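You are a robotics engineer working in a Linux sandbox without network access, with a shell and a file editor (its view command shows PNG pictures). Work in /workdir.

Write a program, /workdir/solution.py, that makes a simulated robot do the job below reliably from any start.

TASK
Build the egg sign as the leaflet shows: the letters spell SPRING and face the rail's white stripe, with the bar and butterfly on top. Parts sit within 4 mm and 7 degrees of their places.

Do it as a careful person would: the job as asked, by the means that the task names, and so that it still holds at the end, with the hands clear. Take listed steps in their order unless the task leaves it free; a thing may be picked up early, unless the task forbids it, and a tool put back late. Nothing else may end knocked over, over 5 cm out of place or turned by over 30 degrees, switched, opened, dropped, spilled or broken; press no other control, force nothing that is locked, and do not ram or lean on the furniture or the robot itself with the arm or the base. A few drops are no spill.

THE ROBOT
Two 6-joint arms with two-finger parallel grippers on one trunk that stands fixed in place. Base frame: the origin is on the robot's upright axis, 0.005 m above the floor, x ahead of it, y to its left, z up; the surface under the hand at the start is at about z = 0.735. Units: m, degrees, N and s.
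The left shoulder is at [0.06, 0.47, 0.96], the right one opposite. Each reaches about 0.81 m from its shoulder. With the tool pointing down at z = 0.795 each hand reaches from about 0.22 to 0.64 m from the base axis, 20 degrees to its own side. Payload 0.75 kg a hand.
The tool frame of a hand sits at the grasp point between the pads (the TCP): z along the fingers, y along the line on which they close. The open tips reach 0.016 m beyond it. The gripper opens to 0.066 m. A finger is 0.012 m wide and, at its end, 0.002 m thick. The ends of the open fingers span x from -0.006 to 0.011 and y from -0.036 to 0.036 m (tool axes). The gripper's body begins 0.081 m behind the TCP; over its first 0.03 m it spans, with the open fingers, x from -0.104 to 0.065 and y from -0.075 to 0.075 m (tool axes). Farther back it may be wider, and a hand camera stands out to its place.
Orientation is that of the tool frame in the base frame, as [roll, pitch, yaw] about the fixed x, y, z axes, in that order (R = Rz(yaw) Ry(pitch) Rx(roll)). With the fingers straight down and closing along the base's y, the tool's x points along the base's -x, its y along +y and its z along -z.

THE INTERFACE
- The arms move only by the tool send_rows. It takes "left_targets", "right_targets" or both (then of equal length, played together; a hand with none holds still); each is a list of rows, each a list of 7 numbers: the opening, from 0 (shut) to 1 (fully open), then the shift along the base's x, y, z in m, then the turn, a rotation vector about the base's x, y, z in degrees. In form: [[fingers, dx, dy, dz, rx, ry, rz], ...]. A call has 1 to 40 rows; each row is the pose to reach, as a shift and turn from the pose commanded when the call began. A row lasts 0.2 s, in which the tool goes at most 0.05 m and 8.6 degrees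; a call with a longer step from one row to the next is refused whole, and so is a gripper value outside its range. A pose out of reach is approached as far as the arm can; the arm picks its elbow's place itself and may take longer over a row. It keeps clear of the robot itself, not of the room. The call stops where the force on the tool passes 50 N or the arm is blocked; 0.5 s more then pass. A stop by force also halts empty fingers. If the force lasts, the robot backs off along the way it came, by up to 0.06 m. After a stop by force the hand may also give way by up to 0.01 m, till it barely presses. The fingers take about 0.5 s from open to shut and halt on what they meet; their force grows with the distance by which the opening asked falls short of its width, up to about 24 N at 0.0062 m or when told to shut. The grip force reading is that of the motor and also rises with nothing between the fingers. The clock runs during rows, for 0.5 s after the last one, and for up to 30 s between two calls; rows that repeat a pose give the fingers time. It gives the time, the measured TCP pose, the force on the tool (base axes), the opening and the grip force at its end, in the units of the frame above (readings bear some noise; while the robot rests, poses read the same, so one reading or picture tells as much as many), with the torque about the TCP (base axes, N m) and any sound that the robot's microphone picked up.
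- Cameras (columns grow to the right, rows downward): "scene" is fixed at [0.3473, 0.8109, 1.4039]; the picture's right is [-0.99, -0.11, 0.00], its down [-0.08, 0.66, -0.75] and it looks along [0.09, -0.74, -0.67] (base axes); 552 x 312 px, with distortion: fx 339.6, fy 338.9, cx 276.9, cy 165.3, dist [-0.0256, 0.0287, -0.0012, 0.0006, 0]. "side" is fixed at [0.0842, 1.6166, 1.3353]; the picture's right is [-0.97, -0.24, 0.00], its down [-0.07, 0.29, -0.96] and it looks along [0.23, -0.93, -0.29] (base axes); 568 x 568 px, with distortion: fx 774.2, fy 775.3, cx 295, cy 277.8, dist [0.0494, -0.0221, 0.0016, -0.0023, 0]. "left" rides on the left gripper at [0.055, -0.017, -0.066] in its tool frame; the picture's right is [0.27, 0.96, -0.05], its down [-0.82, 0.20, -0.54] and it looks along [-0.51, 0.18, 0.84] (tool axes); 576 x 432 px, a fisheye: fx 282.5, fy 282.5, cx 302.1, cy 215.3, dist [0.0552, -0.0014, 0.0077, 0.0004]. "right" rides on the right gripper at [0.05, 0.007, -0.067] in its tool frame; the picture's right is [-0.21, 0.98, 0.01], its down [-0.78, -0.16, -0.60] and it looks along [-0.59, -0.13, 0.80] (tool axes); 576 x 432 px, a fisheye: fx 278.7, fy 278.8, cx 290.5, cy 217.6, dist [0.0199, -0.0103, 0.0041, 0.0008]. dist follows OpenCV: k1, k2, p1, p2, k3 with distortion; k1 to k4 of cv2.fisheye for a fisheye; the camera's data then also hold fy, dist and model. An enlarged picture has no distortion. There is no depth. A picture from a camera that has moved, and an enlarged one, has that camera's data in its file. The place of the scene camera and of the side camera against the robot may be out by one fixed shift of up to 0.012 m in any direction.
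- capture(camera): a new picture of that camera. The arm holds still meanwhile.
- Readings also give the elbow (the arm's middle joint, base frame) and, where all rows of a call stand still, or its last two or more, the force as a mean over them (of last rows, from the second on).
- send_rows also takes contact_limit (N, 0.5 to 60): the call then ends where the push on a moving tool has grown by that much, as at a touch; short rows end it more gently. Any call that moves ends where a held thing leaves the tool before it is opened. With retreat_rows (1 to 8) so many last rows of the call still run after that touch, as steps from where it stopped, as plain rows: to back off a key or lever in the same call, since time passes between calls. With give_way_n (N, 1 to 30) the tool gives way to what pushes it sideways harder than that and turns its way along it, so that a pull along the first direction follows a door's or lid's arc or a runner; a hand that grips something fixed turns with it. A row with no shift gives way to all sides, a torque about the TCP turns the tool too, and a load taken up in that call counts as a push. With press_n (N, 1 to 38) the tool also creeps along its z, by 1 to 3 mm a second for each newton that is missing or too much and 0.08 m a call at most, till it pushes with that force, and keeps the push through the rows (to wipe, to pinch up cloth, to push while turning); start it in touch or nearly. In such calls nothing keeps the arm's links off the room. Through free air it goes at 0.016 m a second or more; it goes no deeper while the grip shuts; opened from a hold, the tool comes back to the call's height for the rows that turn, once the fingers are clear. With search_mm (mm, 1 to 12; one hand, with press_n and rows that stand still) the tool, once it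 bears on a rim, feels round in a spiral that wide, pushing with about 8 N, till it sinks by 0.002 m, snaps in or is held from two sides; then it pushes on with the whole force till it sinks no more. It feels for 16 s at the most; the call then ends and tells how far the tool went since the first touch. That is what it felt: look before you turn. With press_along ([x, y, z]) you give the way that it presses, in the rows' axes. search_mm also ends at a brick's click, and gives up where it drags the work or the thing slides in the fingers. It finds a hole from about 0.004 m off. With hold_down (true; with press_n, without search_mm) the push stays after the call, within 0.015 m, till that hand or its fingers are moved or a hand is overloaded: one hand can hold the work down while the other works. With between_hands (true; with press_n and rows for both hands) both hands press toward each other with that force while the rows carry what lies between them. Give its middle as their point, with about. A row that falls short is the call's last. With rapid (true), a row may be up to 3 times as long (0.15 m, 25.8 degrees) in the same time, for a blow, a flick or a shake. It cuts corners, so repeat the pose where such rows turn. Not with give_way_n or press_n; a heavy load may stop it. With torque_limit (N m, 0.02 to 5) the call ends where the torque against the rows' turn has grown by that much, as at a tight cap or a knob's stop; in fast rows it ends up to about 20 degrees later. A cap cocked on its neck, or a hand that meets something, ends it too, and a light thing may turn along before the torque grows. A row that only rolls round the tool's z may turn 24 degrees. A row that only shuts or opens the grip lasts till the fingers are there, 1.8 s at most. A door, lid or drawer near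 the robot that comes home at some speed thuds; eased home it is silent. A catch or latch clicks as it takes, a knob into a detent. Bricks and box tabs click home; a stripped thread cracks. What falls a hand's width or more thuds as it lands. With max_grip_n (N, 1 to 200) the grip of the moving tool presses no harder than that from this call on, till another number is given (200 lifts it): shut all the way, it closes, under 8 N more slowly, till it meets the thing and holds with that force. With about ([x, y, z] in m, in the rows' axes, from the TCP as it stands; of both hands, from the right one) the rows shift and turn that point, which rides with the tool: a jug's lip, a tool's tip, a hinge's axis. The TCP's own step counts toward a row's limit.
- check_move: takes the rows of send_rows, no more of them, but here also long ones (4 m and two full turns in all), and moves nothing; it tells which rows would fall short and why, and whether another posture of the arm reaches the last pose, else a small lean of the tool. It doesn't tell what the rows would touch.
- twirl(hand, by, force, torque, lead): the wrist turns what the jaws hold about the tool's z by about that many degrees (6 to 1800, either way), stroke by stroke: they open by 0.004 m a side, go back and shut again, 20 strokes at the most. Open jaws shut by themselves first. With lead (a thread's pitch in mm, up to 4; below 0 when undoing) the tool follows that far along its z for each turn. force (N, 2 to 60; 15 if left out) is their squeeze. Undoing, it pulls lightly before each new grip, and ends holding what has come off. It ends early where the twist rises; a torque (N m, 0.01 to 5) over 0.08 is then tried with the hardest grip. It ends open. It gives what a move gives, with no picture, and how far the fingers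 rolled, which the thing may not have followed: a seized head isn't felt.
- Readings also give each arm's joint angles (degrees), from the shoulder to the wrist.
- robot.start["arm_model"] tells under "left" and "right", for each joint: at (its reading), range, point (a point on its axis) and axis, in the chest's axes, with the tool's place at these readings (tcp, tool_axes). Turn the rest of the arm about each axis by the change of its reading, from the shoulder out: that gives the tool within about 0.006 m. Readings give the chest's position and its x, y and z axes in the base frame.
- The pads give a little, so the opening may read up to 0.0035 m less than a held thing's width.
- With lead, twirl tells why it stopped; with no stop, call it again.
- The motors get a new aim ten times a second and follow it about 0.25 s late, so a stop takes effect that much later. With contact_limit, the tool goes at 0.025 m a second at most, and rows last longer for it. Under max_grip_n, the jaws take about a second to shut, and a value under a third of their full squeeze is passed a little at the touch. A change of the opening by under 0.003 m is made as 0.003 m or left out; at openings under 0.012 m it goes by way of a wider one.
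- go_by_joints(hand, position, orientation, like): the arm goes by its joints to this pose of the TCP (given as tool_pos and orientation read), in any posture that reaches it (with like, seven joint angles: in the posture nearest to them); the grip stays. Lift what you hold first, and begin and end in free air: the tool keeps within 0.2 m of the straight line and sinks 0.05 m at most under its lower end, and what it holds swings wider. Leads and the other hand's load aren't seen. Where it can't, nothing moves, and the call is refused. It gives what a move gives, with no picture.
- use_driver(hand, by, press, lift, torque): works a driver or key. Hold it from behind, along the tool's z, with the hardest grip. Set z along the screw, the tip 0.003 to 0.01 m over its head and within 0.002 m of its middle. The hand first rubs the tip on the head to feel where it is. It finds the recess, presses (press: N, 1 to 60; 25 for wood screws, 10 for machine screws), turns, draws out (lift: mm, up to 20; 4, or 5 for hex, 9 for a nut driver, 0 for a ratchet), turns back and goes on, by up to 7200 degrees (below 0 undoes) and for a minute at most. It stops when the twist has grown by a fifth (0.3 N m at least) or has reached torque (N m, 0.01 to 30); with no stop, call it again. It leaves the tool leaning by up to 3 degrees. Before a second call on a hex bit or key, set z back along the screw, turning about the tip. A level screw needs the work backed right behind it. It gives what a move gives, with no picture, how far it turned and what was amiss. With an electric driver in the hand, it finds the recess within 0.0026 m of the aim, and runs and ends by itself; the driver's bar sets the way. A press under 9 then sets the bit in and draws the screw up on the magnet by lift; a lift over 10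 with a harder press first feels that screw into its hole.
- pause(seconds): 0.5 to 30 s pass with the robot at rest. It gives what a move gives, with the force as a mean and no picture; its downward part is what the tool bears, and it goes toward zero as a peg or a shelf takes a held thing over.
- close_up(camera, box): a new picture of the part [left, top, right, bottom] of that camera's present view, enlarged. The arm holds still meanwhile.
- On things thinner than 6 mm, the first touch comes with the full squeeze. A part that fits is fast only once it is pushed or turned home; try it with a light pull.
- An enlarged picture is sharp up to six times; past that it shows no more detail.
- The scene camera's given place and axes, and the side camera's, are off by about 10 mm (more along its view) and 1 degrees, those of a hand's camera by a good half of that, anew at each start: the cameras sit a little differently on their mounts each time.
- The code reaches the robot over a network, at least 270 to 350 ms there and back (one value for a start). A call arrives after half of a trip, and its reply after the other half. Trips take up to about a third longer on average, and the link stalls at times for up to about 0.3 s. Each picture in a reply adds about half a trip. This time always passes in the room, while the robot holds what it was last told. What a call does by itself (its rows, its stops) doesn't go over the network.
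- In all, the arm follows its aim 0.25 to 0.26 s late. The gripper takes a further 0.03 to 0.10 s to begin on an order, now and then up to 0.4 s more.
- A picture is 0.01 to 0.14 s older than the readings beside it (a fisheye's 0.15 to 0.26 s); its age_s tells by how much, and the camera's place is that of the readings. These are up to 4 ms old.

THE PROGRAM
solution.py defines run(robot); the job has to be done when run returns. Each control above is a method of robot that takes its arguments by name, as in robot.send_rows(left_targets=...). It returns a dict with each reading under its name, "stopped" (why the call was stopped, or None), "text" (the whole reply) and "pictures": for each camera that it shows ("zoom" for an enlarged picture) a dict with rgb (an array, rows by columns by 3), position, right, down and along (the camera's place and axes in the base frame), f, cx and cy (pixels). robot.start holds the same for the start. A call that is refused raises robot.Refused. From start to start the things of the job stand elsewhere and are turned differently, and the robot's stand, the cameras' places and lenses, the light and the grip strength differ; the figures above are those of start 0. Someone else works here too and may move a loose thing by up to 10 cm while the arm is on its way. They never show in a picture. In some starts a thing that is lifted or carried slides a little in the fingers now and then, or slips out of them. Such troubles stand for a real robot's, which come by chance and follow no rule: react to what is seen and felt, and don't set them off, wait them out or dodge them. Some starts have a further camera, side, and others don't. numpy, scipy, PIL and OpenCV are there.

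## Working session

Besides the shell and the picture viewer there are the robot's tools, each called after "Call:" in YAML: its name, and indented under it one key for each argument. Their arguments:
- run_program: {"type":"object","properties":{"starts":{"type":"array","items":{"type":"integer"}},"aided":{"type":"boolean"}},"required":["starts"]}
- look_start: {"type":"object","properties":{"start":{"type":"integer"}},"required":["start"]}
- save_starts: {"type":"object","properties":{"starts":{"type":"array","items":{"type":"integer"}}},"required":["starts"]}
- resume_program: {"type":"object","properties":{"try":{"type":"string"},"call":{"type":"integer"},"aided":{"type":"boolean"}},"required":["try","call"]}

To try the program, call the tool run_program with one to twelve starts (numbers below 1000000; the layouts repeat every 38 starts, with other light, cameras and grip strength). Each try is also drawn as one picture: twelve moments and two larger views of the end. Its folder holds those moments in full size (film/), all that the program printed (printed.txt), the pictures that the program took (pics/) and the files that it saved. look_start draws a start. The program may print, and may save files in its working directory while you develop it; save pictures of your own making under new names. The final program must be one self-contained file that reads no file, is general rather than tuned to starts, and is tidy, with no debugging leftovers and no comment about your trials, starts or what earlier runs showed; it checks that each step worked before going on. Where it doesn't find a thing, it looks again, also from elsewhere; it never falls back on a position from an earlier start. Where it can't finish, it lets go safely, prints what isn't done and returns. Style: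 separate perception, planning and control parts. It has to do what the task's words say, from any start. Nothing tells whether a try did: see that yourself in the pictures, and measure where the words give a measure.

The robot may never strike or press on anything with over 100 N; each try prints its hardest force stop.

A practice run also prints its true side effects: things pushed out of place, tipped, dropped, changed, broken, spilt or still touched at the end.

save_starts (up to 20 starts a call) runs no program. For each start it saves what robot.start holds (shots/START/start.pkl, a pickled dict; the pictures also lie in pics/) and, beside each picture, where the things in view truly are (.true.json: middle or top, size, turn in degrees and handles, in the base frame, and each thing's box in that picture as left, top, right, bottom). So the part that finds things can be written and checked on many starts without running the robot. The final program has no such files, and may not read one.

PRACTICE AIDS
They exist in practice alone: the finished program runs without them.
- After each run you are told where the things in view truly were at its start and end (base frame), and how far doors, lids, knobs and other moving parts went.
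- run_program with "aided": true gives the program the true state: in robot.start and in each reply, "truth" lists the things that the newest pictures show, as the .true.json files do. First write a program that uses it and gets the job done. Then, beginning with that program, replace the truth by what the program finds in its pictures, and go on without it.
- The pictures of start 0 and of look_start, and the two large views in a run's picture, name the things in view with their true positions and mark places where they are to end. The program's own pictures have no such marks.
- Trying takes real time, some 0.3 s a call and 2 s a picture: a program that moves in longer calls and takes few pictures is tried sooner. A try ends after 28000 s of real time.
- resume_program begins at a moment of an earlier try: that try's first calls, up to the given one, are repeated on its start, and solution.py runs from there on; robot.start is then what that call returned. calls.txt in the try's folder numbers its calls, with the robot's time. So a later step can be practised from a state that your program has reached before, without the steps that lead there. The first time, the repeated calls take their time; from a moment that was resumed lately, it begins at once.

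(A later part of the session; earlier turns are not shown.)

```bash
cd /workdir && sed -n 266,344p src/b_shapes.py; sed -n 1,45p src/c_control.py; cat src/d_fit.py
```

```text
def palm_shape():
    shape = Shape()
    shape.add_piece(box((-30, 30), (-75, 75), (-125, -81)), None)
    shape.add_piece(box((-104, 65), (-25, 25), (-150, -81)), None)
    shape.add_piece(prism(ellipse(0, 0, 48, corners=8), -245, -120), None)
    return shape


def link_shape():
    shape = Shape()
    shape.add_piece(prism(ellipse(0, 0, 50, corners=8), -40, 320), None)
    return shape


def camera_shape():
    shape = Shape()
    shape.add_piece(box((-11, 11), (-11, 11), (-24, -2)), None)
    return shape


def trunk_shape(shoulders):
    """The beam and the two sockets on which the arms stand, with the margin that the robot keeps round them."""
    shape = Shape()
    for shoulder in shoulders:
        shape.add_piece(shoulder + box((-120, 125), (-120, 120), (-200, 60)), None)
    shape.add_piece(np.vstack([shoulder + box((-200, 175), (-150, 150), (-400, -125)) for shoulder in shoulders]), None)
    return shape


TRUE_SIZE = Numbers([1.0])


class Body(Frame):
    def __init__(self, name, shape, scale=TRUE_SIZE, state=None, parent=None):
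        super().__init__(state, parent)
        self.name, self.shape, self.scale = name, shape, scale
        self.paints = {}

    @property
    def carrier(self):
        """The body in whose seat this one stands."""
        return self.parent.body if isinstance(self.parent, Seat) else None

    def rides_on(self, body):
        return self is body or (self.carrier is not None and self.carrier.rides_on(body))

    @property
    def mm(self):
        """The length of one millimetre of the drawing."""
        return self.scale.state[0] * MM

    @property
    def drawing(self):
        """Carries points of the drawing into the base frame."""
        return self.pose * [self.mm, self.mm, self.mm, 1]

    def point(self, x=0.0, y=0.0, z=0.0):
        return carry(self.drawing, (x, y, z))

    @property
    def corners(self):
        return carry(self.drawing, self.shape.corners)

    def clearance(self, points):
        return self.shape.clearance(carry(inverse(self.drawing), points)) * self.mm


class Seat:
    """A place on a body at which a part can stand."""

    def __init__(self, body, place):
        self.body, self.place = body, np.array(place, float)

    @property
    def pose(self):
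        return self.body.pose @ shift(*(self.place * self.body.mm))


# ====================================================================== control

def about_y(angle):
    c, s, o = np.cos(angle), np.sin(angle), np.zeros_like(angle)
    return np.stack([c, o, s, o, o + 1, o, -s, o, c], -1).reshape(*np.shape(angle), 3, 3)


def about_z(angle):
    c, s, o = np.cos(angle), np.sin(angle), np.zeros_like(angle)
    return np.stack([c, -s, o, s, c, o, o, o, o + 1], -1).reshape(*np.shape(angle), 3, 3)


def poses(rotations, positions):
    result = np.zeros(np.broadcast_shapes(rotations.shape[:-2], np.shape(positions)[:-1]) + (4, 4))
    result[..., :3, :3], result[..., :3, 3], result[..., 3, 3] = rotations, positions, 1
    return result


class Kinematics:
    """An arm with a ball wrist. Its angles: swing, shoulder, elbow, forearm roll, wrist bend, tool roll.
    All methods take whole arrays of angles or poses."""

    def __init__(self, model, chest):
        used = [0, 1, 3, 4, 5, 6]
        points = carry(chest, np.array(model['point'])[used])
        tool = chest @ pose(Rotation.from_matrix(np.transpose(model['tool_axes'])).as_matrix(), model['tcp'])
        self.shoulder = points[1]
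        self.upper, self.fore = norm(points[2] - points[1]), norm(points[4] - points[2])
        self.hand = norm(tool[:3, 3] - points[4])
        angles = self.solve(tool)[0]
        signs = np.sign((self.axes(angles) * (np.array(model['axis'])[used] @ chest[:3, :3].T)).sum(1))
        travel = (np.array(model['range'])[used] - np.array(model['at'])[used, None]) * DEG
        self.low, self.high = np.sort(angles[:, None] + signs[:, None] * travel, axis=1).T
        self.low[4] = 8 * DEG

    def axes(self, q):
        swing = about_z(q[0])
        forearm = swing @ about_y(q[1] + q[2]) @ about_z(q[3])
        return np.array([Z, swing[:, 1], swing[:, 1], forearm[:, 2], forearm[:, 1], (forearm @ about_y(q[4]))[:, 2]])

    def links(self, q):
        """The elbow's place, the wrist's place and the tool's pose."""
        swing = about_z(q[..., 0])
        forearm = swing @ about_y(q[..., 1] + q[..., 2])

# ====================================================================== perception: pictures and edges

# Each paint: log(red / green), log(blue / green), how far its hue may be off, and its least and most
# brightness against the table's. These are first guesses; each body's own paint is measured once it is found.
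PAINTS = {
    'brown': (0.25, -0.26, 0.3, 0.10, 0.70),
    'pine': (0.17, -0.38, 0.3, 0.35, 1.15),
    'peg': (0.17, -0.34, 0.4, 0.12, 1.15),
    'table': (0.03, -0.06, 0.5, 0.38, 1.60),
    'white': (0.05, -0.08, 0.6, 0.20, 2.00),
    'black': (0.05, -0.05, 0.9, 0.00, 0.42),
    'pink': (0.40, 0.06, 0.3, 0.14, 1.50),
    'yellow': (0.12, -0.74, 0.2, 0.14, 1.50),
    'blue': (-0.26, 0.19, 0.3, 0.14, 1.50),
    'green': (-0.24, -0.33, 0.3, 0.14, 1.50),
    'purple': (0.19, 0.31, 0.3, 0.14, 1.50),
    'orange': (0.35, -0.43, 0.3, 0.14, 1.50),
}


def sample(image, pixels):
    flat = np.asarray(pixels, np.float32).reshape(-1, 2)
    width = 1024
    grid = np.resize(flat, (len(flat) // width + 1, width, 2))
    values = cv2.remap(image, grid, None, cv2.INTER_LINEAR, borderMode=cv2.BORDER_REPLICATE)
    return values.reshape(-1, *image.shape[2:])[:len(flat)].reshape(*np.shape(pixels)[:-1], *image.shape[2:])


def chroma(colours):
    logs = np.log(colours + 0.02)
    return np.stack([logs[..., 0] - logs[..., 1], logs[..., 2] - logs[..., 1]], -1)


def likeness(colours, paint):
    """From 0 to 1; `paint` is a row of PAINTS, or an array of rows."""
    paint = np.asarray(paint, np.float32)
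    depth, hue, miss = norm(paint[..., :2]), unit(paint[..., :2]), chroma(colours) - paint[..., :2]
    off = (((miss * hue).sum(-1) / (0.06 + 0.35 * depth)) ** 2
           + ((miss[..., 0] * hue[..., 1] - miss[..., 1] * hue[..., 0]) / (0.05 + paint[..., 2] * depth)) ** 2)
    light = colours.mean(-1)
    beyond = np.maximum(np.maximum(paint[..., 3] / (light + 1e-3), light / paint[..., 4]) - 1, 0)
    return 1 / (1 + off ** 2 / 2 + (5 * beyond) ** 2)


def paint_of(body, name=None):
    name = name or body.shape.paint
    return body.paints.get(name, PAINTS[name])


def table_colour(rgb):
    """The colour of the light, nearly grey surface that fills most of a wide picture."""
    colours = cv2.resize(rgb, None, fx=0.2, fy=0.2, interpolation=cv2.INTER_AREA).reshape(-1, 3).astype(float)
    least = colours.min(1)
    return np.median(colours[least >= np.percentile(least, 85)], axis=0)


class View:
    """A picture with its lens and the frame of its camera. Colours are given against the table's."""

    def __init__(self, picture, camera, covers, wide=None):
        rgb = np.ascontiguousarray(picture['rgb'])
        self.camera, self.covers = camera, covers
        self.size = np.array(rgb.shape[1::-1])
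        self.focal = np.array([picture['f'], picture.get('fy', picture['f'])])
        self.centre = np.array([picture['cx'], picture['cy']])
        self.fisheye = picture.get('model') == 'fisheye'
        self.angles = np.linspace(0, 1.5 if self.fisheye else 1.3, 1500)
        k = picture.get('dist', np.zeros(5))
        if self.fisheye:
            self.radii = self.angles * np.polyval([k[3], k[2], k[1], k[0], 1], self.angles ** 2)
        else:
            self.radii = np.tan(self.angles) * np.polyval([k[1], k[0], 1], np.tan(self.angles) ** 2)
        image = cv2.GaussianBlur(rgb.astype(np.float32), (0, 0), 0.7)
        self.image = image / np.float32(table_colour(rgb) if wide is None else self.exposure(image, wide))

    def exposure(self, image, wide):
        """What the table's colour would be in this enlarged picture, judged by the wide one."""
        pixels = np.stack(np.meshgrid(*(np.linspace(10, size - 10, 24) for size in self.size)), -1).reshape(-1, 2)
        known = sample(wide.image, wide.project(carry(self.camera.pose, self.rays(pixels))))
        light = known.mean(1) >= min(0.35, np.median(known.mean(1)))
        return np.median((sample(image, pixels)[light] + 1) / (known[light] + 0.005), axis=0)

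    def project(self, points):
        local = carry(inverse(self.camera.pose), points)
        radius = np.interp(np.arctan2(norm(local[..., :2]), local[..., 2]), self.angles, self.radii, right=9.0)
        return unit(local[..., :2]) * radius[..., None] * self.focal + self.centre

    def rays(self, pixels):
        """In the camera's axes."""
        flat = (np.asarray(pixels) - self.centre) / self.focal
        angle = np.interp(norm(flat), self.radii, self.angles)[..., None]
        return np.concatenate([unit(flat) * np.sin(angle), np.cos(angle)], -1)

    def contains(self, pixels, border=4):
        inside = ((pixels >= border) & (pixels < self.size - border)).all(-1)
        if self.fisheye:
            inside &= norm(pixels - self.size / 2) < 0.5 * self.size[0]
        return inside

    def sees(self, points, bodies, owner=None):
        """Which points are in the picture and hidden neither by these bodies nor by the hands."""
        seen = self.contains(self.project(points))
        for body in dict.fromkeys([*bodies, *self.covers]):
            back = inverse(body.drawing)
            margin = -0.1 if body is owner else 0.8
            seen[seen] = ~body.shape.hides(carry(back, self.camera.position), carry(back, points[seen]), margin)
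        return seen


class Outline:
    """The edges of one body that one view should show, and where it does show them."""

    def __init__(self, view, body, others, spacing=5.0):
        self.view, self.body = view, body
        eye = carry(inverse(body.drawing), view.camera.position)
        edges = body.shape.edges(eye, spacing / view.focal[0])
        seen = view.sees(carry(body.drawing, edges[0]), [body, *others], body)
        self.points, self.tangents, self.away, self.shade, paints, self.worth = (column[seen] for column in edges)
        self.paints = np.array([paint_of(body, paint) for paint in paints], np.float32).reshape(-1, 5)
        distance = norm(self.points - eye).mean() if len(self) else np.inf
        self.blur = max(1.0, 0.25 * view.focal[0] / distance)
        self.project()

    def __len__(self):
        return len(self.points)

    def project(self):
        points = [self.points, self.points + self.tangents * 0.1, self.points + self.away * 0.1]
        self.pixels, ahead, aside = self.view.project(carry(self.body.drawing, points))
        self.along = unit(ahead - self.pixels)
        normals = self.along[:, ::-1] * (1, -1)
        self.normals = normals * np.sign((normals * (aside - self.pixels)).sum(1))[:, None]

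    def strength(self, inner, outer, some=slice(None)):
        """How much pairs of colours, (..., edge point, 3), look like the two sides of these edges."""
        change = (outer - inner) / (0.15 + (outer + inner).mean(-1, keepdims=True) / 2)
        lighter = change.mean(-1)
        contrast = np.sqrt(lighter ** 2 + 2 * ((change - lighter[..., None]) ** 2).sum(-1))
        contrast = np.where(self.shade[some] == 0, contrast, np.maximum(lighter * self.shade[some], 0))
        goes_on = 0.7 * likeness(outer, self.paints[some]) * (self.shade[some] == 0)
        return contrast ** 2 / (contrast ** 2 + 0.02) * likeness(inner, self.paints[some]) * (1 - goes_on)

    def note(self, pixels, along, weights):
        """Keeps where the edges were found, as the planes through them and the camera."""
        self.planes = unit(np.cross(self.view.rays(pixels - along), self.view.rays(pixels + along)))
        self.weights = weights

    def locate(self, reach):
        """Seeks the outline as a whole, shifted by up to `reach` pixels and turned a little."""
        step = max(1.5, reach / 15)
        steps = np.arange(-(reach // step), reach // step + 1) * step
        offsets = np.stack(np.meshgrid(steps, steps), -1).reshape(-1, 2)
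        offsets = offsets[norm(offsets) <= reach]
        some = slice(None, None, len(self) // 90 + 1)
        middle = self.pixels.mean(0)
        most = 0.6 * reach / self.view.focal[0]
        count = int(most * norm(self.pixels - middle).mean() / step / 1.5 + 0.5)
        options = []
        for angle in np.arange(-count, count + 1) * most / (count + 0.5):
            rotation = turn(Z * angle)[:2, :2].T
            pixels = (self.pixels - middle) @ rotation + middle
            gap = max(2.0, 0.8 * step) * self.normals[some]
            sides = [sample(self.view.image, pixels[some] + offsets[:, None] + side * gap) for side in (-1, 1)]
            score = self.strength(*sides, some).mean(1) * (1 - 0.2 * (norm(offsets) / reach) ** 2)
            options.append((score.max(), pixels + offsets[score.argmax()], self.along @ rotation))
        score, pixels, along = max(options, key=lambda option: option[0])
        self.note(pixels, along, np.full(len(self), score ** 2))

    def match(self, reach):
        """Seeks each edge point by itself, within `reach` pixels."""
        steps = np.arange(-int(reach) - 4, int(reach) + 5)
        lines = self.pixels + steps[:, None, None] * self.normals
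        colours = sum(sample(self.view.image, lines + k * self.along) for k in (-1.2, 0, 1.2)) / 3
        slope = norm(colours[2:] - colours[:-2])
        before, here, after = slope[1:-3], slope[2:-2], slope[3:-1]
        strength = self.strength((colours[:-6] + colours[1:-5]) / 2, (colours[5:-1] + colours[6:]) / 2)
        strength = strength * ((here >= before) & (here > after))
        steep = np.sqrt(here / (here.max(0) + 1e-9))
        best = (strength * steep * np.exp(-0.7 * (steps[3:-3, None] / reach) ** 2)).argmax(0), np.arange(len(self))
        fine = 0.5 * (after - before)[best] / np.maximum((2 * here - before - after)[best], 1e-9)
        self.offsets = steps[3:-3][best[0]] + np.clip(fine, -0.5, 0.5)
        weights = np.where(strength[best] > 0.1, strength[best], 0)
        self.note(self.pixels + self.offsets[:, None] * self.normals, self.along, weights)

    def agreement(self):
        """Which edge points the picture shows where they should be."""
        tolerance = 1.5 * self.blur
        self.project()
        self.match(tolerance + 1)
        return (self.weights > 0) & (np.abs(self.offsets) < tolerance)

    def doubtful(self):
        """How much each edge point has the body's paint on both sides, so that it may be there and not show."""
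        inner, outer = (likeness(sample(self.view.image, self.pixels + side * self.blur * self.normals), self.paints)
                        for side in (-2.5, 2.5))
        return inner * outer * (self.shade == 0)

    def relative_pose(self):
        return (inverse(self.view.camera.pose) @ self.body.drawing)[:3].ravel()

    def equations(self):
        """The matrix that turns the relative pose into the misses, in pixels."""
        distance = norm(carry(self.body.drawing, self.points) - self.view.camera.position)
        rows = self.planes[:, :, None] * np.c_[self.points, np.ones(len(self))][:, None, :]
        return rows.reshape(-1, 12) * (self.view.focal[0] / distance)[:, None]


class Belief:
    """All that perception estimates (calibration, scale, poses), with its joint covariance.
    Each fit to new pictures is one step of an iterated Kalman filter."""

    def __init__(self):
        self.sizes = {}
        self.covariance = np.zeros((0, 0))

    def places(self):
        ends = np.cumsum(list(self.sizes.values()))
        return {unknown: np.arange(end - size, end) for (unknown, size), end in zip(self.sizes.items(), ends)}

    def drop(self, unknown):
        if unknown in self.sizes:
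            place = self.places()[unknown]
            self.covariance = np.delete(np.delete(self.covariance, place, 0), place, 1)
            del self.sizes[unknown]

    def doubt(self, unknown, spread, axes=None):
        """Adds to the uncertainty of something, along its own axes or the given ones, or begins to estimate it."""
        if unknown not in self.sizes:
            self.sizes[unknown] = len(spread)
            self.covariance = np.pad(self.covariance, (0, len(spread)))
        more = np.zeros((len(spread), len(self.covariance)))
        more[:, self.places()[unknown]] = np.diag(spread) @ (np.eye(len(spread)) if axes is None else axes)
        self.covariance = self.covariance + more.T @ more

    def renew(self, unknown, spread):
        self.drop(unknown)
        self.doubt(unknown, spread)

    def tie(self, body, camera, free):
        """Notes that a body's place was taken from a camera, and so is off by as much as the camera is."""
        seen = inverse(camera.pose) @ body.pose
        follows = np.eye(len(self.covariance))
        places = self.places()
        for unknown, place in places.items():
            state = unknown.state
            for column, step in zip(place, 1e-5 * np.eye(len(place)) if unknown is not body else []):
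                unknown.step_from(state, step)
                change = inverse(body.pose) @ camera.pose @ seen
                follows[places[body], column] = free * np.r_[change[:3, 3], change[[2, 0, 1], [1, 2, 0]]] / 1e-5
            unknown.state = state
        self.covariance = follows @ self.covariance @ follows.T

    def spread(self, unknown):
        return np.sqrt(np.maximum(self.covariance.diagonal()[self.places()[unknown]], 0))

    def snapshot(self):
        return {unknown: unknown.state for unknown in self.sizes}, dict(self.sizes), self.covariance

    def restore(self, snapshot):
        for unknown, state in snapshot[0].items():
            unknown.state = state
        self.sizes, self.covariance = dict(snapshot[1]), snapshot[2]

    def slopes(self, outlines):
        """How the outlines' relative poses change with each estimated number."""
        def relative_poses(unknown, step):
            state = unknown.state
            unknown.step_from(state, step)
            result = np.array([outline.relative_pose() for outline in touched])
            unknown.state = state
            return result

        now = np.array([outline.relative_pose() for outline in outlines])
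        slopes = np.zeros((len(outlines), 12, len(self.covariance)))
        for unknown, place in self.places().items():
            touched = outlines
            changed = np.flatnonzero(norm(relative_poses(unknown, np.full(len(place), 1e-3)) - now) > 1e-10)
            touched = [outlines[k] for k in changed]
            for column, step in zip(place, 1e-5 * np.eye(len(place)) if touched else []):
                slopes[changed, :, column] = (relative_poses(unknown, step) - now[changed]) / 1e-5
        return slopes


class Fit:
    """Moves a belief so that each body lies on its edges in its view."""

    def __init__(self, belief, pairs, others):
        self.belief, self.pairs, self.others = belief, pairs, others
        self.start = belief.snapshot()[0]
        variances, axes = np.linalg.eigh(belief.covariance)
        self.root = axes * np.sqrt(np.maximum(variances, 0))
        self.values = np.zeros(len(variances))
        self.normal = np.eye(len(variances))
        self.outlines = {}

    def run(self):
        if not self.draw():
            return self
        reach = self.reaches()
        rough = {pair: max(2.0, min(reach[pair], 110) / 12) for pair, outline in self.outlines.items()
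                 if reach[pair] > 7 and len(outline) >= 25}
        for pair in rough:
            self.outlines[pair].locate(min(reach[pair], 110))
        if rough:
            self.adjust(rough)
            self.adjust(rough)
            if not self.draw():
                return self
        reach = {pair: np.clip(pixels + 2 * rough.get(pair, 0), 4, 22) for pair, pixels in self.reaches().items()}
        for stage in range(6):
            if stage == 3 and not self.draw():
                break
            reach = {pair: max(2.5, reach.get(pair, 4) * (0.6 if stage else 1)) for pair in self.outlines}
            for pair, outline in self.outlines.items():
                outline.project()
                outline.match(reach[pair])
            self.adjust({pair: max(0.4 * pixels, self.outlines[pair].blur) for pair, pixels in reach.items()})
        self.belief.covariance = self.root @ np.linalg.solve(self.normal, self.root.T)
        return self

    def draw(self):
        outlines = {pair: Outline(*pair, self.others) for pair in self.pairs}
        self.outlines = {pair: outline for pair, outline in outlines.items() if len(outline) > 3}
        if self.outlines:
            self.slopes = dict(zip(self.outlines, self.belief.slopes(list(self.outlines.values())) @ self.root))
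        return bool(self.outlines)

    def reaches(self):
        """How many pixels from where it is expected each outline may lie."""
        root = np.linalg.cholesky(inverse(self.normal))
        result = {}
        for pair, outline in self.outlines.items():
            outline.note(outline.pixels, outline.along, None)
            result[pair] = 2.5 * np.percentile(norm(outline.equations() @ (self.slopes[pair] @ root)), 85)
        return result

    def adjust(self, tolerances):
        """One robust least-squares step toward the edges that were found."""
        outlines = [self.outlines[pair] for pair in tolerances]
        rows = [outline.equations() for outline in outlines]
        misses = [row @ outline.relative_pose() for row, outline in zip(rows, outlines)]
        step = np.zeros(len(self.values))
        for wider in (30, 8, 3, 1.5, 1, 1):
            self.normal, pull = np.eye(len(step)), self.values.copy()
            for (pair, tolerance), outline, row, miss in zip(tolerances.items(), outlines, rows, misses):
                slope = self.slopes[pair]
                left = (miss + row @ (slope @ step)) / (wider * tolerance)
                weighted = row.T * (outline.weights / (1 + left ** 2) ** 2 / (1.5 * tolerance) ** 2)
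                self.normal += slope.T @ (weighted @ row) @ slope
                pull += slope.T @ (weighted @ miss)
            step = -np.linalg.solve(self.normal, pull)
        self.values += step
        change = self.root @ self.values
        for unknown, place in self.belief.places().items():
            unknown.step_from(self.start[unknown], change[place])

    def agreement(self, bodies):
        """The share of these bodies' edge points that are where they should be, and how many were looked at."""
        outlines = [outline for outline in self.outlines.values() if outline.body in bodies]
        hits = misses = 0.0
        for outline in outlines:
            agrees = outline.agreement()
            hits += outline.worth @ agrees
            misses += outline.worth @ (~agrees * (1 - 0.75 * outline.doubtful()))
        return hits / max(hits + misses, 1), sum(map(len, outlines))
```

```bash
cd /workdir && cat src/e_see.py
```

```text
# ====================================================================== perception: the things

TABLE_HEIGHT = 0.735
EGG_PAINTS = ('pink', 'yellow', 'blue', 'green', 'purple', 'orange')
CELL = 5 * MM
GRID = np.stack(np.meshgrid(np.arange(0.15, 0.95, CELL), np.arange(-0.8, 0.8, CELL), indexing='ij'), -1)
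HALF_TURN = turn(Z * np.pi)
RAIL_TOP = box(np.linspace(-165, 165, 12), (-25, 25), [RAIL_SIZE[2]])


def sliding(mm, degrees):
    return spreads((mm, mm, 0), (0, 0, degrees))


def play(part):
    """How far a part can stir in its seat."""
    levers = np.array([norm(np.cross(axis, part.shape.corners)).max() for axis in (X, Y, Z)])
    return spreads((0.5, 0.5, 0.3), np.minimum((0.7, 0.7, 2), 60 / levers))


LYING = spreads(6, (12, 4, 4))
TUMBLED = spreads(5, (12, 20, 12))
JOINT_DOUBT = np.r_[1.3, 1.0, 1.0, 4, 2, 4, 0, 0.5, 0.5, 0.3, 0.3, 0] * DEG


class World:
    """The things of the job, and which of them have a known place."""

    def __init__(self):
        self.scale = Numbers([1.0])
        self.table = Frame(shift(z=TABLE_HEIGHT))
        self.rail = Body('rail', rail_shape(), self.scale)
        self.letter_board = Body('letter board', letter_board_shape(), self.scale)
        self.spindle_board = Body('spindle board', spindle_board_shape(), self.scale)
        self.eggs = [Body('egg ' + letter, egg_shape(paint), self.scale) for letter, paint in zip(WORD, EGG_PAINTS)]
        self.spindles = [Body('spindle %d' % number, spindle_shape(), self.scale) for number in (1, 2)]
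        self.bar = Body('bar', bar_shape(), self.scale)
        self.butterfly = Body('butterfly', butterfly_shape(), self.scale)
        self.bases = [self.rail, self.letter_board, self.spindle_board]
        self.two_sided = {*self.eggs, self.bar}
        self.known = []

    @property
    def height(self):
        return self.table.position[2]

    def group(self, body):
        """A body and all that stands on it."""
        return [body] + [other for other in self.known if other is not body and other.rides_on(body)]

    def occupant(self, seat):
        return next((body for body in self.known if body.carrier is seat.body and (body.parent.place == seat.place).all()), None)

    def overlaps(self, body):
        core = carry(body.drawing, body.shape.core)
        return any((other.clearance(core) < -3 * MM).mean() > 0.3 for other in self.known if other is not body)

    def rests(self, body):
        """The ways in which a body may lie about, as poses over the table."""
        if body in self.bases:
            return [np.eye(4)]
        if body is self.bar:
            return [shift(z=18 * body.mm) @ turn(X * roll * DEG) for roll in (0, 30, 60, 90)]
        if body in self.spindles:
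            return [shift(z=12 * body.mm) @ turn(X * 90 * DEG)]
        return [shift(z=8 * body.mm) @ turn(X * 90 * DEG)]


def top_view(views, paint, height, others):
    """How much each cell of the grid looks like the paint at that height, and which cells are seen."""
    points = level(GRID.reshape(-1, 2), height)
    total, count = np.zeros((2, len(points)), np.float32)
    for view in views:
        seen = view.sees(points, others)
        total[seen] += likeness(sample(view.image, view.project(points[seen])), paint)
        count += seen
    return (total / np.maximum(count, 1)).reshape(GRID.shape[:2]), np.minimum(count, 1).reshape(GRID.shape[:2])


def patches(like, seen, footprint, sizes):
    """The best places for a patch of this outline in a top view, as (score, size, pose)."""
    planes = ConvexHull(footprint).equations
    reach = int((norm(footprint).max() * max(sizes) + 25 * MM) / CELL)
    offsets = np.stack(np.meshgrid(*[np.arange(-reach, reach + 1) * CELL] * 2, indexing='ij'), -1)
    best, best_size, best_yaw = np.zeros((3, *like.shape))
    for size, yaw in itertools.product(sizes, np.linspace(0, np.pi, int(np.clip(1.3 * reach, 12, 45)), endpoint=False)):
        outside = (offsets @ about_z(yaw)[:2, :2] @ planes[:, :2].T + size * planes[:, 2]).max(-1)
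        means = []
        for mask in (outside < -1 * MM, (outside > 4 * MM) & (outside < 22 * MM)):
            kernel = np.float32(mask / mask.sum())
            means += [cv2.filter2D(image, -1, kernel, borderType=cv2.BORDER_CONSTANT) for image in (like, seen)]
        inner, inner_seen, ring, ring_seen = np.maximum(means, 1e-3)
        score = (inner / inner_seen - ring / ring_seen) * np.sqrt(inner_seen) * (np.minimum(inner_seen, ring_seen) > 0.5)
        best_size[score > best], best_yaw[score > best] = size, yaw
        best = np.maximum(best, score)
    found = []
    for _ in range(4):
        cell = np.unravel_index(best.argmax(), best.shape)
        found.append((best[cell], best_size[cell], flat_pose(*GRID[cell], best_yaw[cell])))
        best[norm(GRID - GRID[cell]) < 0.4 * reach * CELL] = 0
    return found


class Eyes:
    """Takes pictures with the hands' cameras and keeps the world and the arms' calibration up to date."""

    def __init__(self, arms, world):
        self.world = world
        self.belief = Belief()
        self.belief.doubt(world.scale, [0.05])
        self.belief.doubt(world.table, spreads((0, 0, 10), (0.05, 0.05, 0)))
        for arm in arms:
            arm.errors.state = np.zeros(12)
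            self.belief.doubt(arm.errors, JOINT_DOUBT)
            self.belief.doubt(arm.mount, spreads((4, 4, 9), 0.6))
        self.stances = {}

    # ---- pictures

    def picture(self, arm):
        last, stance = self.stances.get(arm), arm.stance
        if last is not stance:
            self.belief.drop(last)
            self.belief.doubt(stance, spreads(0.25, 0.04))
            travel = norm(stance.angles - last.angles) if last else 0.0
            self.belief.doubt(arm.errors, np.r_[1, 1, 1, 2, 2, 2, np.zeros(6)] * 0.08 * DEG * np.sqrt(travel))
            self.stances[arm] = stance
        picture = arm.robot.capture(camera=arm.side)['pictures'][arm.side]
        view = View(picture, stance.camera, stance.bodies[:3] + arm.other.stance.bodies)
        if last is None:
            self.fit([view], stance.fingers)
        return view

    def close_up(self, arm, wide, points):
        """An enlarged picture of these points, in a list; none where they are out of sight."""
        pixels = wide.project(points)
        middle = (pixels.min(0) + pixels.max(0)) / 2
        half = np.clip(np.ptp(pixels, axis=0).max() / 2 + 8, 40, 160)
        if not wide.contains(middle):
            return []
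        middle = np.clip(middle, half, wide.size - half)
        reply = arm.robot.close_up(camera=arm.side, box=np.r_[middle - half, middle + half].tolist())
        return [View(reply['pictures']['zoom'], wide.camera, wide.covers, wide)]

    def pictures(self, arms, subjects=()):
        views = []
        for arm in arms:
            wide = self.picture(arm)
            views += [wide] + [view for points in subjects for view in self.close_up(arm, wide, points)]
        return views

    # ---- following what is known

    def fit(self, views, bodies):
        return Fit(self.belief, list(itertools.product(views, bodies)), self.world.known).run()

    def place(self, body, where, parent, spread):
        body.put(where, parent)
        self.belief.renew(body, spread)
        if body not in self.world.known:
            self.world.known.append(body)

    def jostle(self, body):
        """Allows for a touch, which may have shifted the body and what it stands on."""
        while body.carrier is not None:
            self.belief.doubt(body, play(body))
            body = body.carrier
        self.belief.doubt(body, sliding(1.5, 0.7))

    def loosen(self, part, mm, degrees):
        """Allows for a held part having slid between the pads and swung round the line on which they close."""
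        tool = inverse(part.state)
        axes, pad = tool[:3, :3].T, carry(tool, PAD)
        self.belief.doubt(part, spreads(mm * np.array([1, 0.3, 1]), degrees * np.array([0.2, 1, 0.2])),
                          np.block([[axes, 0 * axes], [np.cross(pad, axes), axes]]))

    def turn_over(self, body, half_turn):
        """Corrects which way round a body of even outline is thought to be."""
        body.state = body.state @ half_turn
        signs = np.ones(len(self.belief.covariance))
        signs[self.belief.places()[body]] = np.tile(half_turn.diagonal()[:3].round(), 2)
        self.belief.covariance = self.belief.covariance * np.outer(signs, signs)

    def forget(self, body):
        self.belief.drop(body)
        if body in self.world.known:
            self.world.known.remove(body)

    def update(self, views, wanted):
        """Fits the known things to new pictures. Those of the wanted ones that aren't where they were are sought
        anew; gives those that weren't found."""
        world = self.world
        for body in world.known:
            if body.parent is world.table:
                self.belief.doubt(body, sliding(0.3, 0.1) * (1 if any(other.rides_on(body) for other in wanted) else 3))
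        before = self.belief.snapshot()
        fit = self.fit(views, world.known)
        scores = {body: fit.agreement(world.group(body)) for body in world.known if body.carrier is None or body in wanted}
        log('scores', **{body.name[:3]: '%.0f/%d' % (100 * share, count) for body, (share, count) in scores.items() if count})
        amiss = [body for body, (share, count) in scores.items() if count > 0 and share < 0.72]
        if amiss:
            self.belief.restore(before)
            self.fit(views, [body for body in world.known if not any(map(body.rides_on, amiss))])
        lost = []
        for body in amiss:
            share, count = scores[body]
            if not any(other.rides_on(body) for other in wanted):
                if count > 150 and share < 0.3 and body in world.bases:
                    self.find(body, views, 0.85)
            elif count > 40 and body.carrier not in amiss and not self.find_again(body, views, max(share + 0.05, 0.73)):
                if share > 0.52:
                    self.fit(views, world.group(body))
                else:
                    lost.append(body)
        return lost

    def find_again(self, body, views, least):
        """Seeks a body elsewhere on the table, higher in its seat or shifted between the fingers."""
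        if body.parent is self.world.table:
            return self.find(body, views, least)
        if body.carrier is not None:
            places = [shift(z=height * MM) @ body.pose for height in (0, 5, 10, 15)]
        else:
            pad = body.parent.pose @ shift(*PAD)
            places = [pad @ turn(Y * angle * DEG) @ inverse(pad) @ body.pose for angle in range(-35, 36, 7)]
            places += [pad @ shift(*(axis * mm * MM)) @ inverse(pad) @ body.pose for axis in (X, Z) for mm in (-18, -9, 9, 18)]
        return self.choose(body, views, [(1.0, where) for where in places], body.parent, spreads(3, 3), least)

    # ---- finding

    def guesses(self, body, views):
        """Sizes and poses at which a patch of the body's paint and outline is seen, the likeliest first."""
        world = self.world
        sizes = (0.92, 1.0, 1.08) if self.belief.spread(world.scale)[0] > 0.04 else (1.0,)
        others = [other for other in world.known if not other.rides_on(body)]
        found = []
        for rest in world.rests(body):
            corners = carry(rest, body.shape.corners * body.mm)
            middle = (corners.min(0) + corners.max(0))[:2] / 2
            top = carry(rest, body.shape.pieces[0][3] * body.mm)[:, 2].max()
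            maps = top_view(views, paint_of(body), world.height + top, others)
            for score, size, where in patches(*maps, corners[:, :2] - middle, sizes):
                found += [(score, size, world.table.pose @ where @ spin @ shift(*-middle) @ rest)
                          for spin in (np.eye(4), HALF_TURN)]
        found.sort(key=lambda guess: -guess[0])
        return [(size, where) for score, size, where in found[:16] if score > max(0.25, 0.7 * found[0][0])]

    def choose(self, body, views, guesses, parent, spread, least):
        """Fits a body from each guess and keeps the fit that agrees best. Tells whether any agreed well enough."""
        world = self.world
        before, old = self.belief.snapshot(), (body.state, body.parent)
        best, best_share = None, least
        for size, where in guesses:
            world.scale.state = world.scale.state * size
            body.put(where, parent)
            self.belief.renew(body, spread)
            if parent is world.table:
                self.belief.tie(body, views[-1].camera, spread > 0)
            share, count = self.fit(views, world.group(body)).agreement(world.group(body))
            if share > best_share and count > 40 and not world.overlaps(body):
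                best, best_share = self.belief.snapshot(), share
            self.belief.restore(before)
        log('chose', body=body.name, share=best_share, found=best is not None)
        if best is None:
            body.state, body.parent = old
            return False
        self.belief.restore(best)
        if body not in world.known:
            world.known.append(body)
        return True

    def find(self, body, views, least=None):
        """Seeks a body anywhere on the table. The bar need only be found roughly."""
        world = self.world
        spread = sliding(10, 4) if body in world.bases else LYING if body is world.bar else TUMBLED
        guesses = self.guesses(body, views) + [(1.0, body.pose)] * (body in world.known)
        return self.choose(body, views, guesses, world.table, spread, least or (0.5 if body is world.bar else 0.75))

    def find_seated(self, part, views, seats, least=0.78):
        """Seeks a part in these seats, home or stuck on the way."""
        return any(self.choose(part, views, [(1.0, seat.pose @ shift(z=height * MM)) for height in (0, 5, 10, 15)],
                               seat, spreads((1, 1, 3), 3), least) for seat in seats)

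    def find_lie(self, bar, views):
        """Finds how the bar is rolled and where it ends, which takes close views from two sides."""
        rolls = [turn(X * angle * DEG) for angle in range(0, 360, 30)]
        slides = [shift(x=mm * MM) for mm in range(-72, 73, 9)]
        for changes, least in ((rolls[:6], 0.3), (slides, 0.3), (rolls, 0.75)):
            guesses = [(1.0, bar.pose @ change) for change in changes]
            if not self.choose(bar, views, guesses, self.world.table, spreads(3, (10, 1, 1)), least):
                return False
        return True

    def calibrate(self, view):
        """Fits an arm's errors to a view of the rail. Its slots repeat, so only a view of all of it will do."""
        rail = self.world.rail
        before, known = self.belief.snapshot(), rail in self.world.known
        found = self.fit([view], [rail]).agreement([rail])[0] > 0.82 if known else self.find(rail, [view], 0.85)
        if found and view.sees(carry(rail.drawing, RAIL_TOP), []).mean() > 0.9:
            return True
        self.belief.restore(before)
        if not known:
            self.forget(rail)
        return False

    def colours(self, views, points, bodies=()):
        return np.vstack([sample(view.image, view.project(points[view.sees(points, bodies)])) for view in views])

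    def stock(self, board, parts, places, views):
        """Finds by their paints which part stands at which place of a board, and which way round the board is."""
        options = []
        for state in (board.state, board.state @ HALF_TURN):
            board.state = state
            scores = np.zeros((len(parts), len(places)))
            for (row, part), (column, place) in itertools.product(enumerate(parts), enumerate(places)):
                colours = self.colours(views, carry(Seat(board, place).pose, part.shape.core * part.mm))
                scores[row, column] = likeness(colours, paint_of(part)).sum() / max(len(colours), 1)
            rows, columns = linear_sum_assignment(-scores)
            options.append((scores[rows, columns], columns, state))
        scores, columns, board.state = max(options, key=lambda option: option[0].sum())
        self.belief.doubt(board, sliding(2, 0.5))
        if scores.min() < 0.3:
            return False
        for part, column in zip(parts, columns):
            seat = Seat(board, places[column])
            self.place(part, seat.pose, seat, play(part))
        return True

    def marked_side(self, body, views):
        """Whether an egg's letter or the bar's slot is on the side where it is thought to be (1), on the other
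        side (-1), or not to be seen from here (0)."""
        if body is self.world.bar:
            normal, mark = Z, box(np.linspace(-6, 6, 9), np.linspace(-4, 4, 7), [BAR_SIZE[2] / 2])
            ground = box((-22, -18, -14, 14, 18, 22), (-6, 0, 6), [BAR_SIZE[2] / 2])
        else:
            normal, mark = -Y, box(np.linspace(-9, 9, 13), [-4.2], np.linspace(11, 37, 17))
            ground = upright(ellipse(0, 24, 14.5, 20), -4.2)
        votes = 0.0
        others = [other for other in self.world.known if other is not body]
        for view, side in itertools.product(views, (1, -1)):
            face = body.drawing * np.r_[np.where(normal == 0, 1, side), 1]
            sight = view.camera.position - body.position
            squareness = unit(sight) @ body.pose[:3, :3] @ normal * side
            detail = squareness * view.focal[0] * MM / norm(sight)
            inner, outer = (self.colours([view], carry(face, points), others) for points in (mark, ground))
            if (squareness > 0.3 and detail > 0.5 and len(inner) > 0.8 * len(mark) and len(outer) > 0.5 * len(ground)
                    and np.median(likeness(outer / outer.mean() * 0.4, paint_of(body))) > 0.15):
                dark = (inner.mean(1) < 0.62 * np.median(outer.mean(1))).mean()
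                votes += side * min(detail, 2) * np.clip((dark - 0.08) / 0.08, -1, 1)
        return np.sign(votes) * (abs(votes) > 1)

    def correct_side(self, body, views):
        """Like marked_side, and takes note where the mark is on the other side."""
        side = self.marked_side(body, views)
        if side < 0:
            self.turn_over(body, turn((X if body is self.world.bar else Z) * np.pi))
        return side

    def learn_paint(self, body, views):
        others = [other for other in self.world.known if other is not body]
        colours = self.colours(views, carry(body.drawing, body.shape.core), others)
        paint = PAINTS[body.shape.paint]
        colours = colours[likeness(colours, paint) > 0.15]
        if len(colours) > 10 and body.shape.paint != 'white':
            lightest = 1.25 * np.percentile(colours.mean(1), 80) if body.shape.paint == 'brown' else paint[4]
            leeway = 0.2 if body.shape.paint in EGG_PAINTS else 0.1
            body.paints[body.shape.paint] = (*np.median(chroma(colours), axis=0), leeway, paint[3], lightest)
```

```bash
cd /workdir && cat src/f_room.py
```

```text
# ====================================================================== planning: room, routes and viewpoints

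# Balls that cover the hand, as (x, y, z, radius) in millimetres; a finger's y counts from its pad.
FINGER_BALLS = np.array([(1, 2, 13, 3), (6.5, 2, 13, 3), (-1, 4.5, 4, 5), (6.5, 4.5, 4, 5), (-4, 7, -7, 7), (7, 7, -7, 7),
                         (-7, 10, -20, 10), (9, 10, -20, 10), (-12, 16, -38, 15), (14, 16, -38, 15),
                         (-13, 18, -62, 19), (14, 18, -62, 19)])
PALM_BALLS = np.array([(0, -52, -101, 26), (0, 52, -101, 26), (0, 0, -110, 38), (42, 0, -104, 25), (-50, 0, -106, 25),
                       (-83, 0, -108, 24), (0, 0, -155, 45), (0, 0, -205, 48)])
CLUTTER_HEIGHT = 0.29
AMPLE = 0.05
DRAWN_BACK = np.array([-25, 95]) * DEG


def hand_balls(arm, opening):
    finger = FINGER_BALLS * MM + (0, opening / 2, 0, 0)
    return np.vstack([finger, finger * (1, -1, 1, 1), PALM_BALLS * MM,
                      np.r_[carry(arm.mount.state, (0, 0, -12 * MM)), 18 * MM]])


def part_balls(part, in_hand):
    low, high = part.shape.corners.min(0), part.shape.corners.max(0)
    radius = (high - low).min() / 2
    axes = [np.linspace(a + radius, b - radius, int((b - a - 2 * radius) / 22 + 1.9)) for a, b in zip(low, high)]
    return np.insert(carry(in_hand, box(*axes) * part.mm), 3, radius * part.mm, axis=1)


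def arm_balls(arm, tools, balls):
    """The centres, (pose, ball, 3), and the radii of the hand's balls and the forearm's."""
    elbow, wrist, _ = arm.kinematics.links(arm.kinematics.solve(tools)[0])
    hand = balls[:, :3] @ np.swapaxes(tools[:, :3, :3], 1, 2) + tools[:, None, :3, 3]
    forearm = wrist[:, None] + (elbow - wrist)[:, None] * np.array([0.25, 0.5, 0.75, 1.0])[:, None]
    return np.concatenate([hand, forearm], 1), np.r_[balls[:, 3], np.full(4, 0.045)]


def gaps(centres, radii, bodies):
    """For each pose, the least gap between its balls and the bodies; no more than AMPLE."""
    least = np.full(centres.shape[:2], AMPLE)
    for body in bodies:
        local = carry(inverse(body.drawing), centres)
        corners = body.shape.corners
        boxed = norm(local - np.clip(local, corners.min(0), corners.max(0))) * body.mm
        near = np.nonzero(boxed - radii < least)
        distance = body.shape.clearance(local[near]) * body.mm
        distance = np.where(distance > 0, np.maximum(distance, boxed[near]), distance)
        least[near] = np.minimum(least[near], distance - radii[near[1]])
    return least.min(1)


def sweep(way):
    return np.abs(np.diff(way, axis=0)) @ (1, 1, 1, 0.4, 0.4, 0.3)


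def beyond(planes, points):
    return (points[..., :2] @ planes[:, :2].T + planes[:, 2]).max(-1)


class Room:
    """Tells how much room a hand has. Only the space over the work and toward the robot is known to be
    free; elsewhere other things may stand, so the hands stay high."""

    def __init__(self, world, arms):
        self.world, self.arms = world, arms
        self.desk = self.free = None
        self.trunk = Body('trunk', trunk_shape([arm.kinematics.shoulder / MM for arm in arms]))
        fingers = [Body('finger', shape, state=shift(y=side * (FULL_OPENING / 2 - 3 * MM))) for side, shape in FINGERS.items()]
        self.fields = {arm: View(arm.robot.start['pictures'][arm.side], arm.mount, fingers) for arm in arms}

    def mark_out(self, views):
        """Notes where the table is certain to bear: under the work, and in front of it as far as its top is seen."""
        world = self.world
        corners = np.vstack([body.corners[:, :2] for body in world.known])
        shoulders = [arm.kinematics.shoulder[:2] + (-0.2, 0.15 * arm.sign) for arm in self.arms]
        bare = ndimage.binary_erosion(top_view(views, PAINTS['table'], world.height, world.known)[0] > 0.8, iterations=7)
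        in_front = (GRID[..., 0] < world.rail.position[0]) & (np.abs(GRID[..., 1] - world.rail.position[1]) < 0.3)
        self.desk = ConvexHull(np.vstack([corners, GRID[bare & in_front]])).equations
        self.free = ConvexHull(np.vstack([corners, shoulders])).equations

    def clutter_gaps(self, centres, radii):
        above = centres[..., 2] - radii - self.world.height - CLUTTER_HEIGHT
        inside = -AMPLE if self.free is None else 0.08 - beyond(self.free, centres) - radii
        return np.minimum(np.maximum(above, inside).min(1), AMPLE)

    def table_gaps(self, centres, radii):
        return (centres[..., 2] - radii).min(1) - self.world.height

    def balls(self, arm):
        balls = hand_balls(arm, arm.opening)
        return balls if arm.held is None else np.vstack([balls, part_balls(arm.held, arm.held.state)])

    def arm_gaps(self, centres, radii, other, tools):
        """The gaps to the other arm at any of these poses, less a margin."""
        theirs, their_radii = arm_balls(other, np.array(tools), self.balls(other))
        big = their_radii > 6 * MM
        theirs, their_radii = theirs[:, big].reshape(-1, 3), np.tile(their_radii[big], len(theirs))
        ours = centres[:, radii > 6 * MM]
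        distances = cdist(ours.reshape(-1, 3), theirs) - their_radii
        return (distances.min(1).reshape(ours.shape[:2]) - radii[radii > 6 * MM]).min(1) - 0.03

    def fixed_gaps(self, centres, radii, held):
        """The gaps to all but the arms and the held part. What may stand beside the work counts less."""
        bodies = [body for body in self.world.known if body is not held] + [self.trunk]
        clutter = self.clutter_gaps(centres, radii)
        return np.min([gaps(centres, radii, bodies), self.table_gaps(centres, radii),
                       np.where(clutter > 0, 0.02 + clutter, 0.02 + 0.2 * clutter)], axis=0)

    def clearance(self, arm, tools, other_tools=()):
        centres, radii = arm_balls(arm, tools, self.balls(arm))
        return np.minimum(self.fixed_gaps(centres, radii, arm.held),
                          self.arm_gaps(centres, radii, arm.other, [arm.other.tool.pose, *other_tools]))

    @staticmethod
    def ways(ends):
        """Ways between two postures, the plainest first: raised at the shoulder, then also drawn back."""
        def raised(angles):
            return ends - np.outer(angles, (0, DEG, 0, 0, 0, 0))

        random = np.random.default_rng(0)
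        ways = [raised(angles) for angles in itertools.product((0, 6, 14, 26), repeat=2)]
        for _ in range(250):
            vias = ends + (ends[::-1] - ends) * random.random((2, 6)) ** 3
            vias[:, 1:3] += (DRAWN_BACK - vias[:, 1:3]) * random.random((2, 2))
            ways.append(np.insert(raised(random.uniform(0, 20, 2)), 1, vias, axis=0))
        ways = [np.insert(ends, 1, way, axis=0) for way in ways]
        return sorted(ways, key=lambda way: sweep(way).sum() + 0.1 * len(way))

    def route(self, arm, goal):
        """Joint waypoints to a pose, and how much room they lack."""
        ends = np.array([arm.true_angles(), arm.kinematics.solve(goal)[0]])
        at_ends = self.clearance(arm, arm.kinematics.tool(ends))
        best = None
        for way in self.ways(ends):
            path = [np.linspace(a, b, int(length / (2.5 * DEG)) + 2) for a, b, length in zip(way, way[1:], sweep(way))]
            tools = arm.kinematics.tool(np.vstack(path))
            away = norm(tools[:, None, :3, 3] - tools[[0, -1], :3, 3])
            needed = np.minimum((at_ends - 2 * MM + 0.2 * np.maximum(away - 0.03, 0)).min(1), 0.025)
            lack = max((needed - self.clearance(arm, tools)).max(), 0)
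            if best is None or lack < best[1] - 1 * MM:
                best = way[1:], lack
            if best[1] <= 2 * MM:
                break
        return best

    def viewpoint(self, arm, points, cost, other_tools=(), distances=(0.2, 0.27, 0.35, 0.45, 0.58)):
        """A pose from which the hand's camera sees the points; cost(sights, distances) rates the lines of sight."""
        target = points.mean(0)
        bearing, dip, distance, ahead, aside = np.array(list(itertools.product(
            np.arange(-180, 180, 12) * DEG, np.array([22, 32, 45, 60, 78]) * DEG, distances,
            np.array([18, 42]) * DEG, np.array([-30, 0, 30]) * DEG))).T
        eye = arm.mount.state[:3, 3]
        through_gap = ahead > 30 * DEG
        aside = np.where(through_gap, np.where(aside == 0, -eye[1] / 0.1, np.nan), aside)
        in_tool = unit(np.c_[-np.sin(ahead), np.tan(aside), np.cos(ahead)])
        with np.errstate(invalid='ignore'):
            slope = np.arccos(np.sin(dip) / np.cos(aside))
        heading = bearing - np.arctan2(in_tool[:, 1], np.cos(aside) * np.sin(slope))
        sights = np.c_[np.cos(dip) * np.cos(bearing), np.cos(dip) * np.sin(bearing), -np.sin(dip)]
        rotations = about_z(heading) @ about_y(np.pi - (slope - ahead))
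        tools = poses(rotations, target - sights * distance[:, None] - rotations @ eye)
        some = np.flatnonzero(np.isfinite(slope))
        some = some[arm.spare_reach(tools[some]) > 0.015]
        travel = np.abs(arm.kinematics.solve(tools[some])[0] - arm.true_angles()).max(1)
        costs = cost(sights[some], distance[some]) + 0.15 * travel + 0.1 * through_gap[some]
        blockers = self.world.known + arm.other.stance.bodies + [self.trunk]
        best, best_cost = None, np.inf
        for batch in np.array_split(np.argsort(costs), len(some) // 40 + 1):
            if not len(batch) or costs[batch[0]] > best_cost:
                break
            for k, room in zip(batch, self.clearance(arm, tools[some[batch]], other_tools)):
                if room > 0.025 and costs[k] < best_cost:
                    tool, field = tools[some[k]], self.fields[arm]
                    local = carry(inverse(tool), points)
                    seen = field.contains(field.project(local), 25) & field.sees(local, [])
                    if costs[k] + 4 * (1 - seen.mean()) < best_cost:
                        seen &= ~self.hidden(carry(tool, eye), points, blockers)
                    if costs[k] + 4 * (1 - seen.mean()) < best_cost:
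                        best, best_cost = tool, costs[k] + 4 * (1 - seen.mean())
        return best

    @staticmethod
    def hidden(eye, points, bodies):
        """Which points are hidden by bodies other than those in which they lie."""
        hidden = np.zeros(len(points), bool)
        for body in bodies:
            back = inverse(body.drawing)
            local = carry(back, points)
            hidden |= body.shape.hides(carry(back, eye), local, 1.0) & (body.shape.clearance(local) > 1.5)
        return hidden
```

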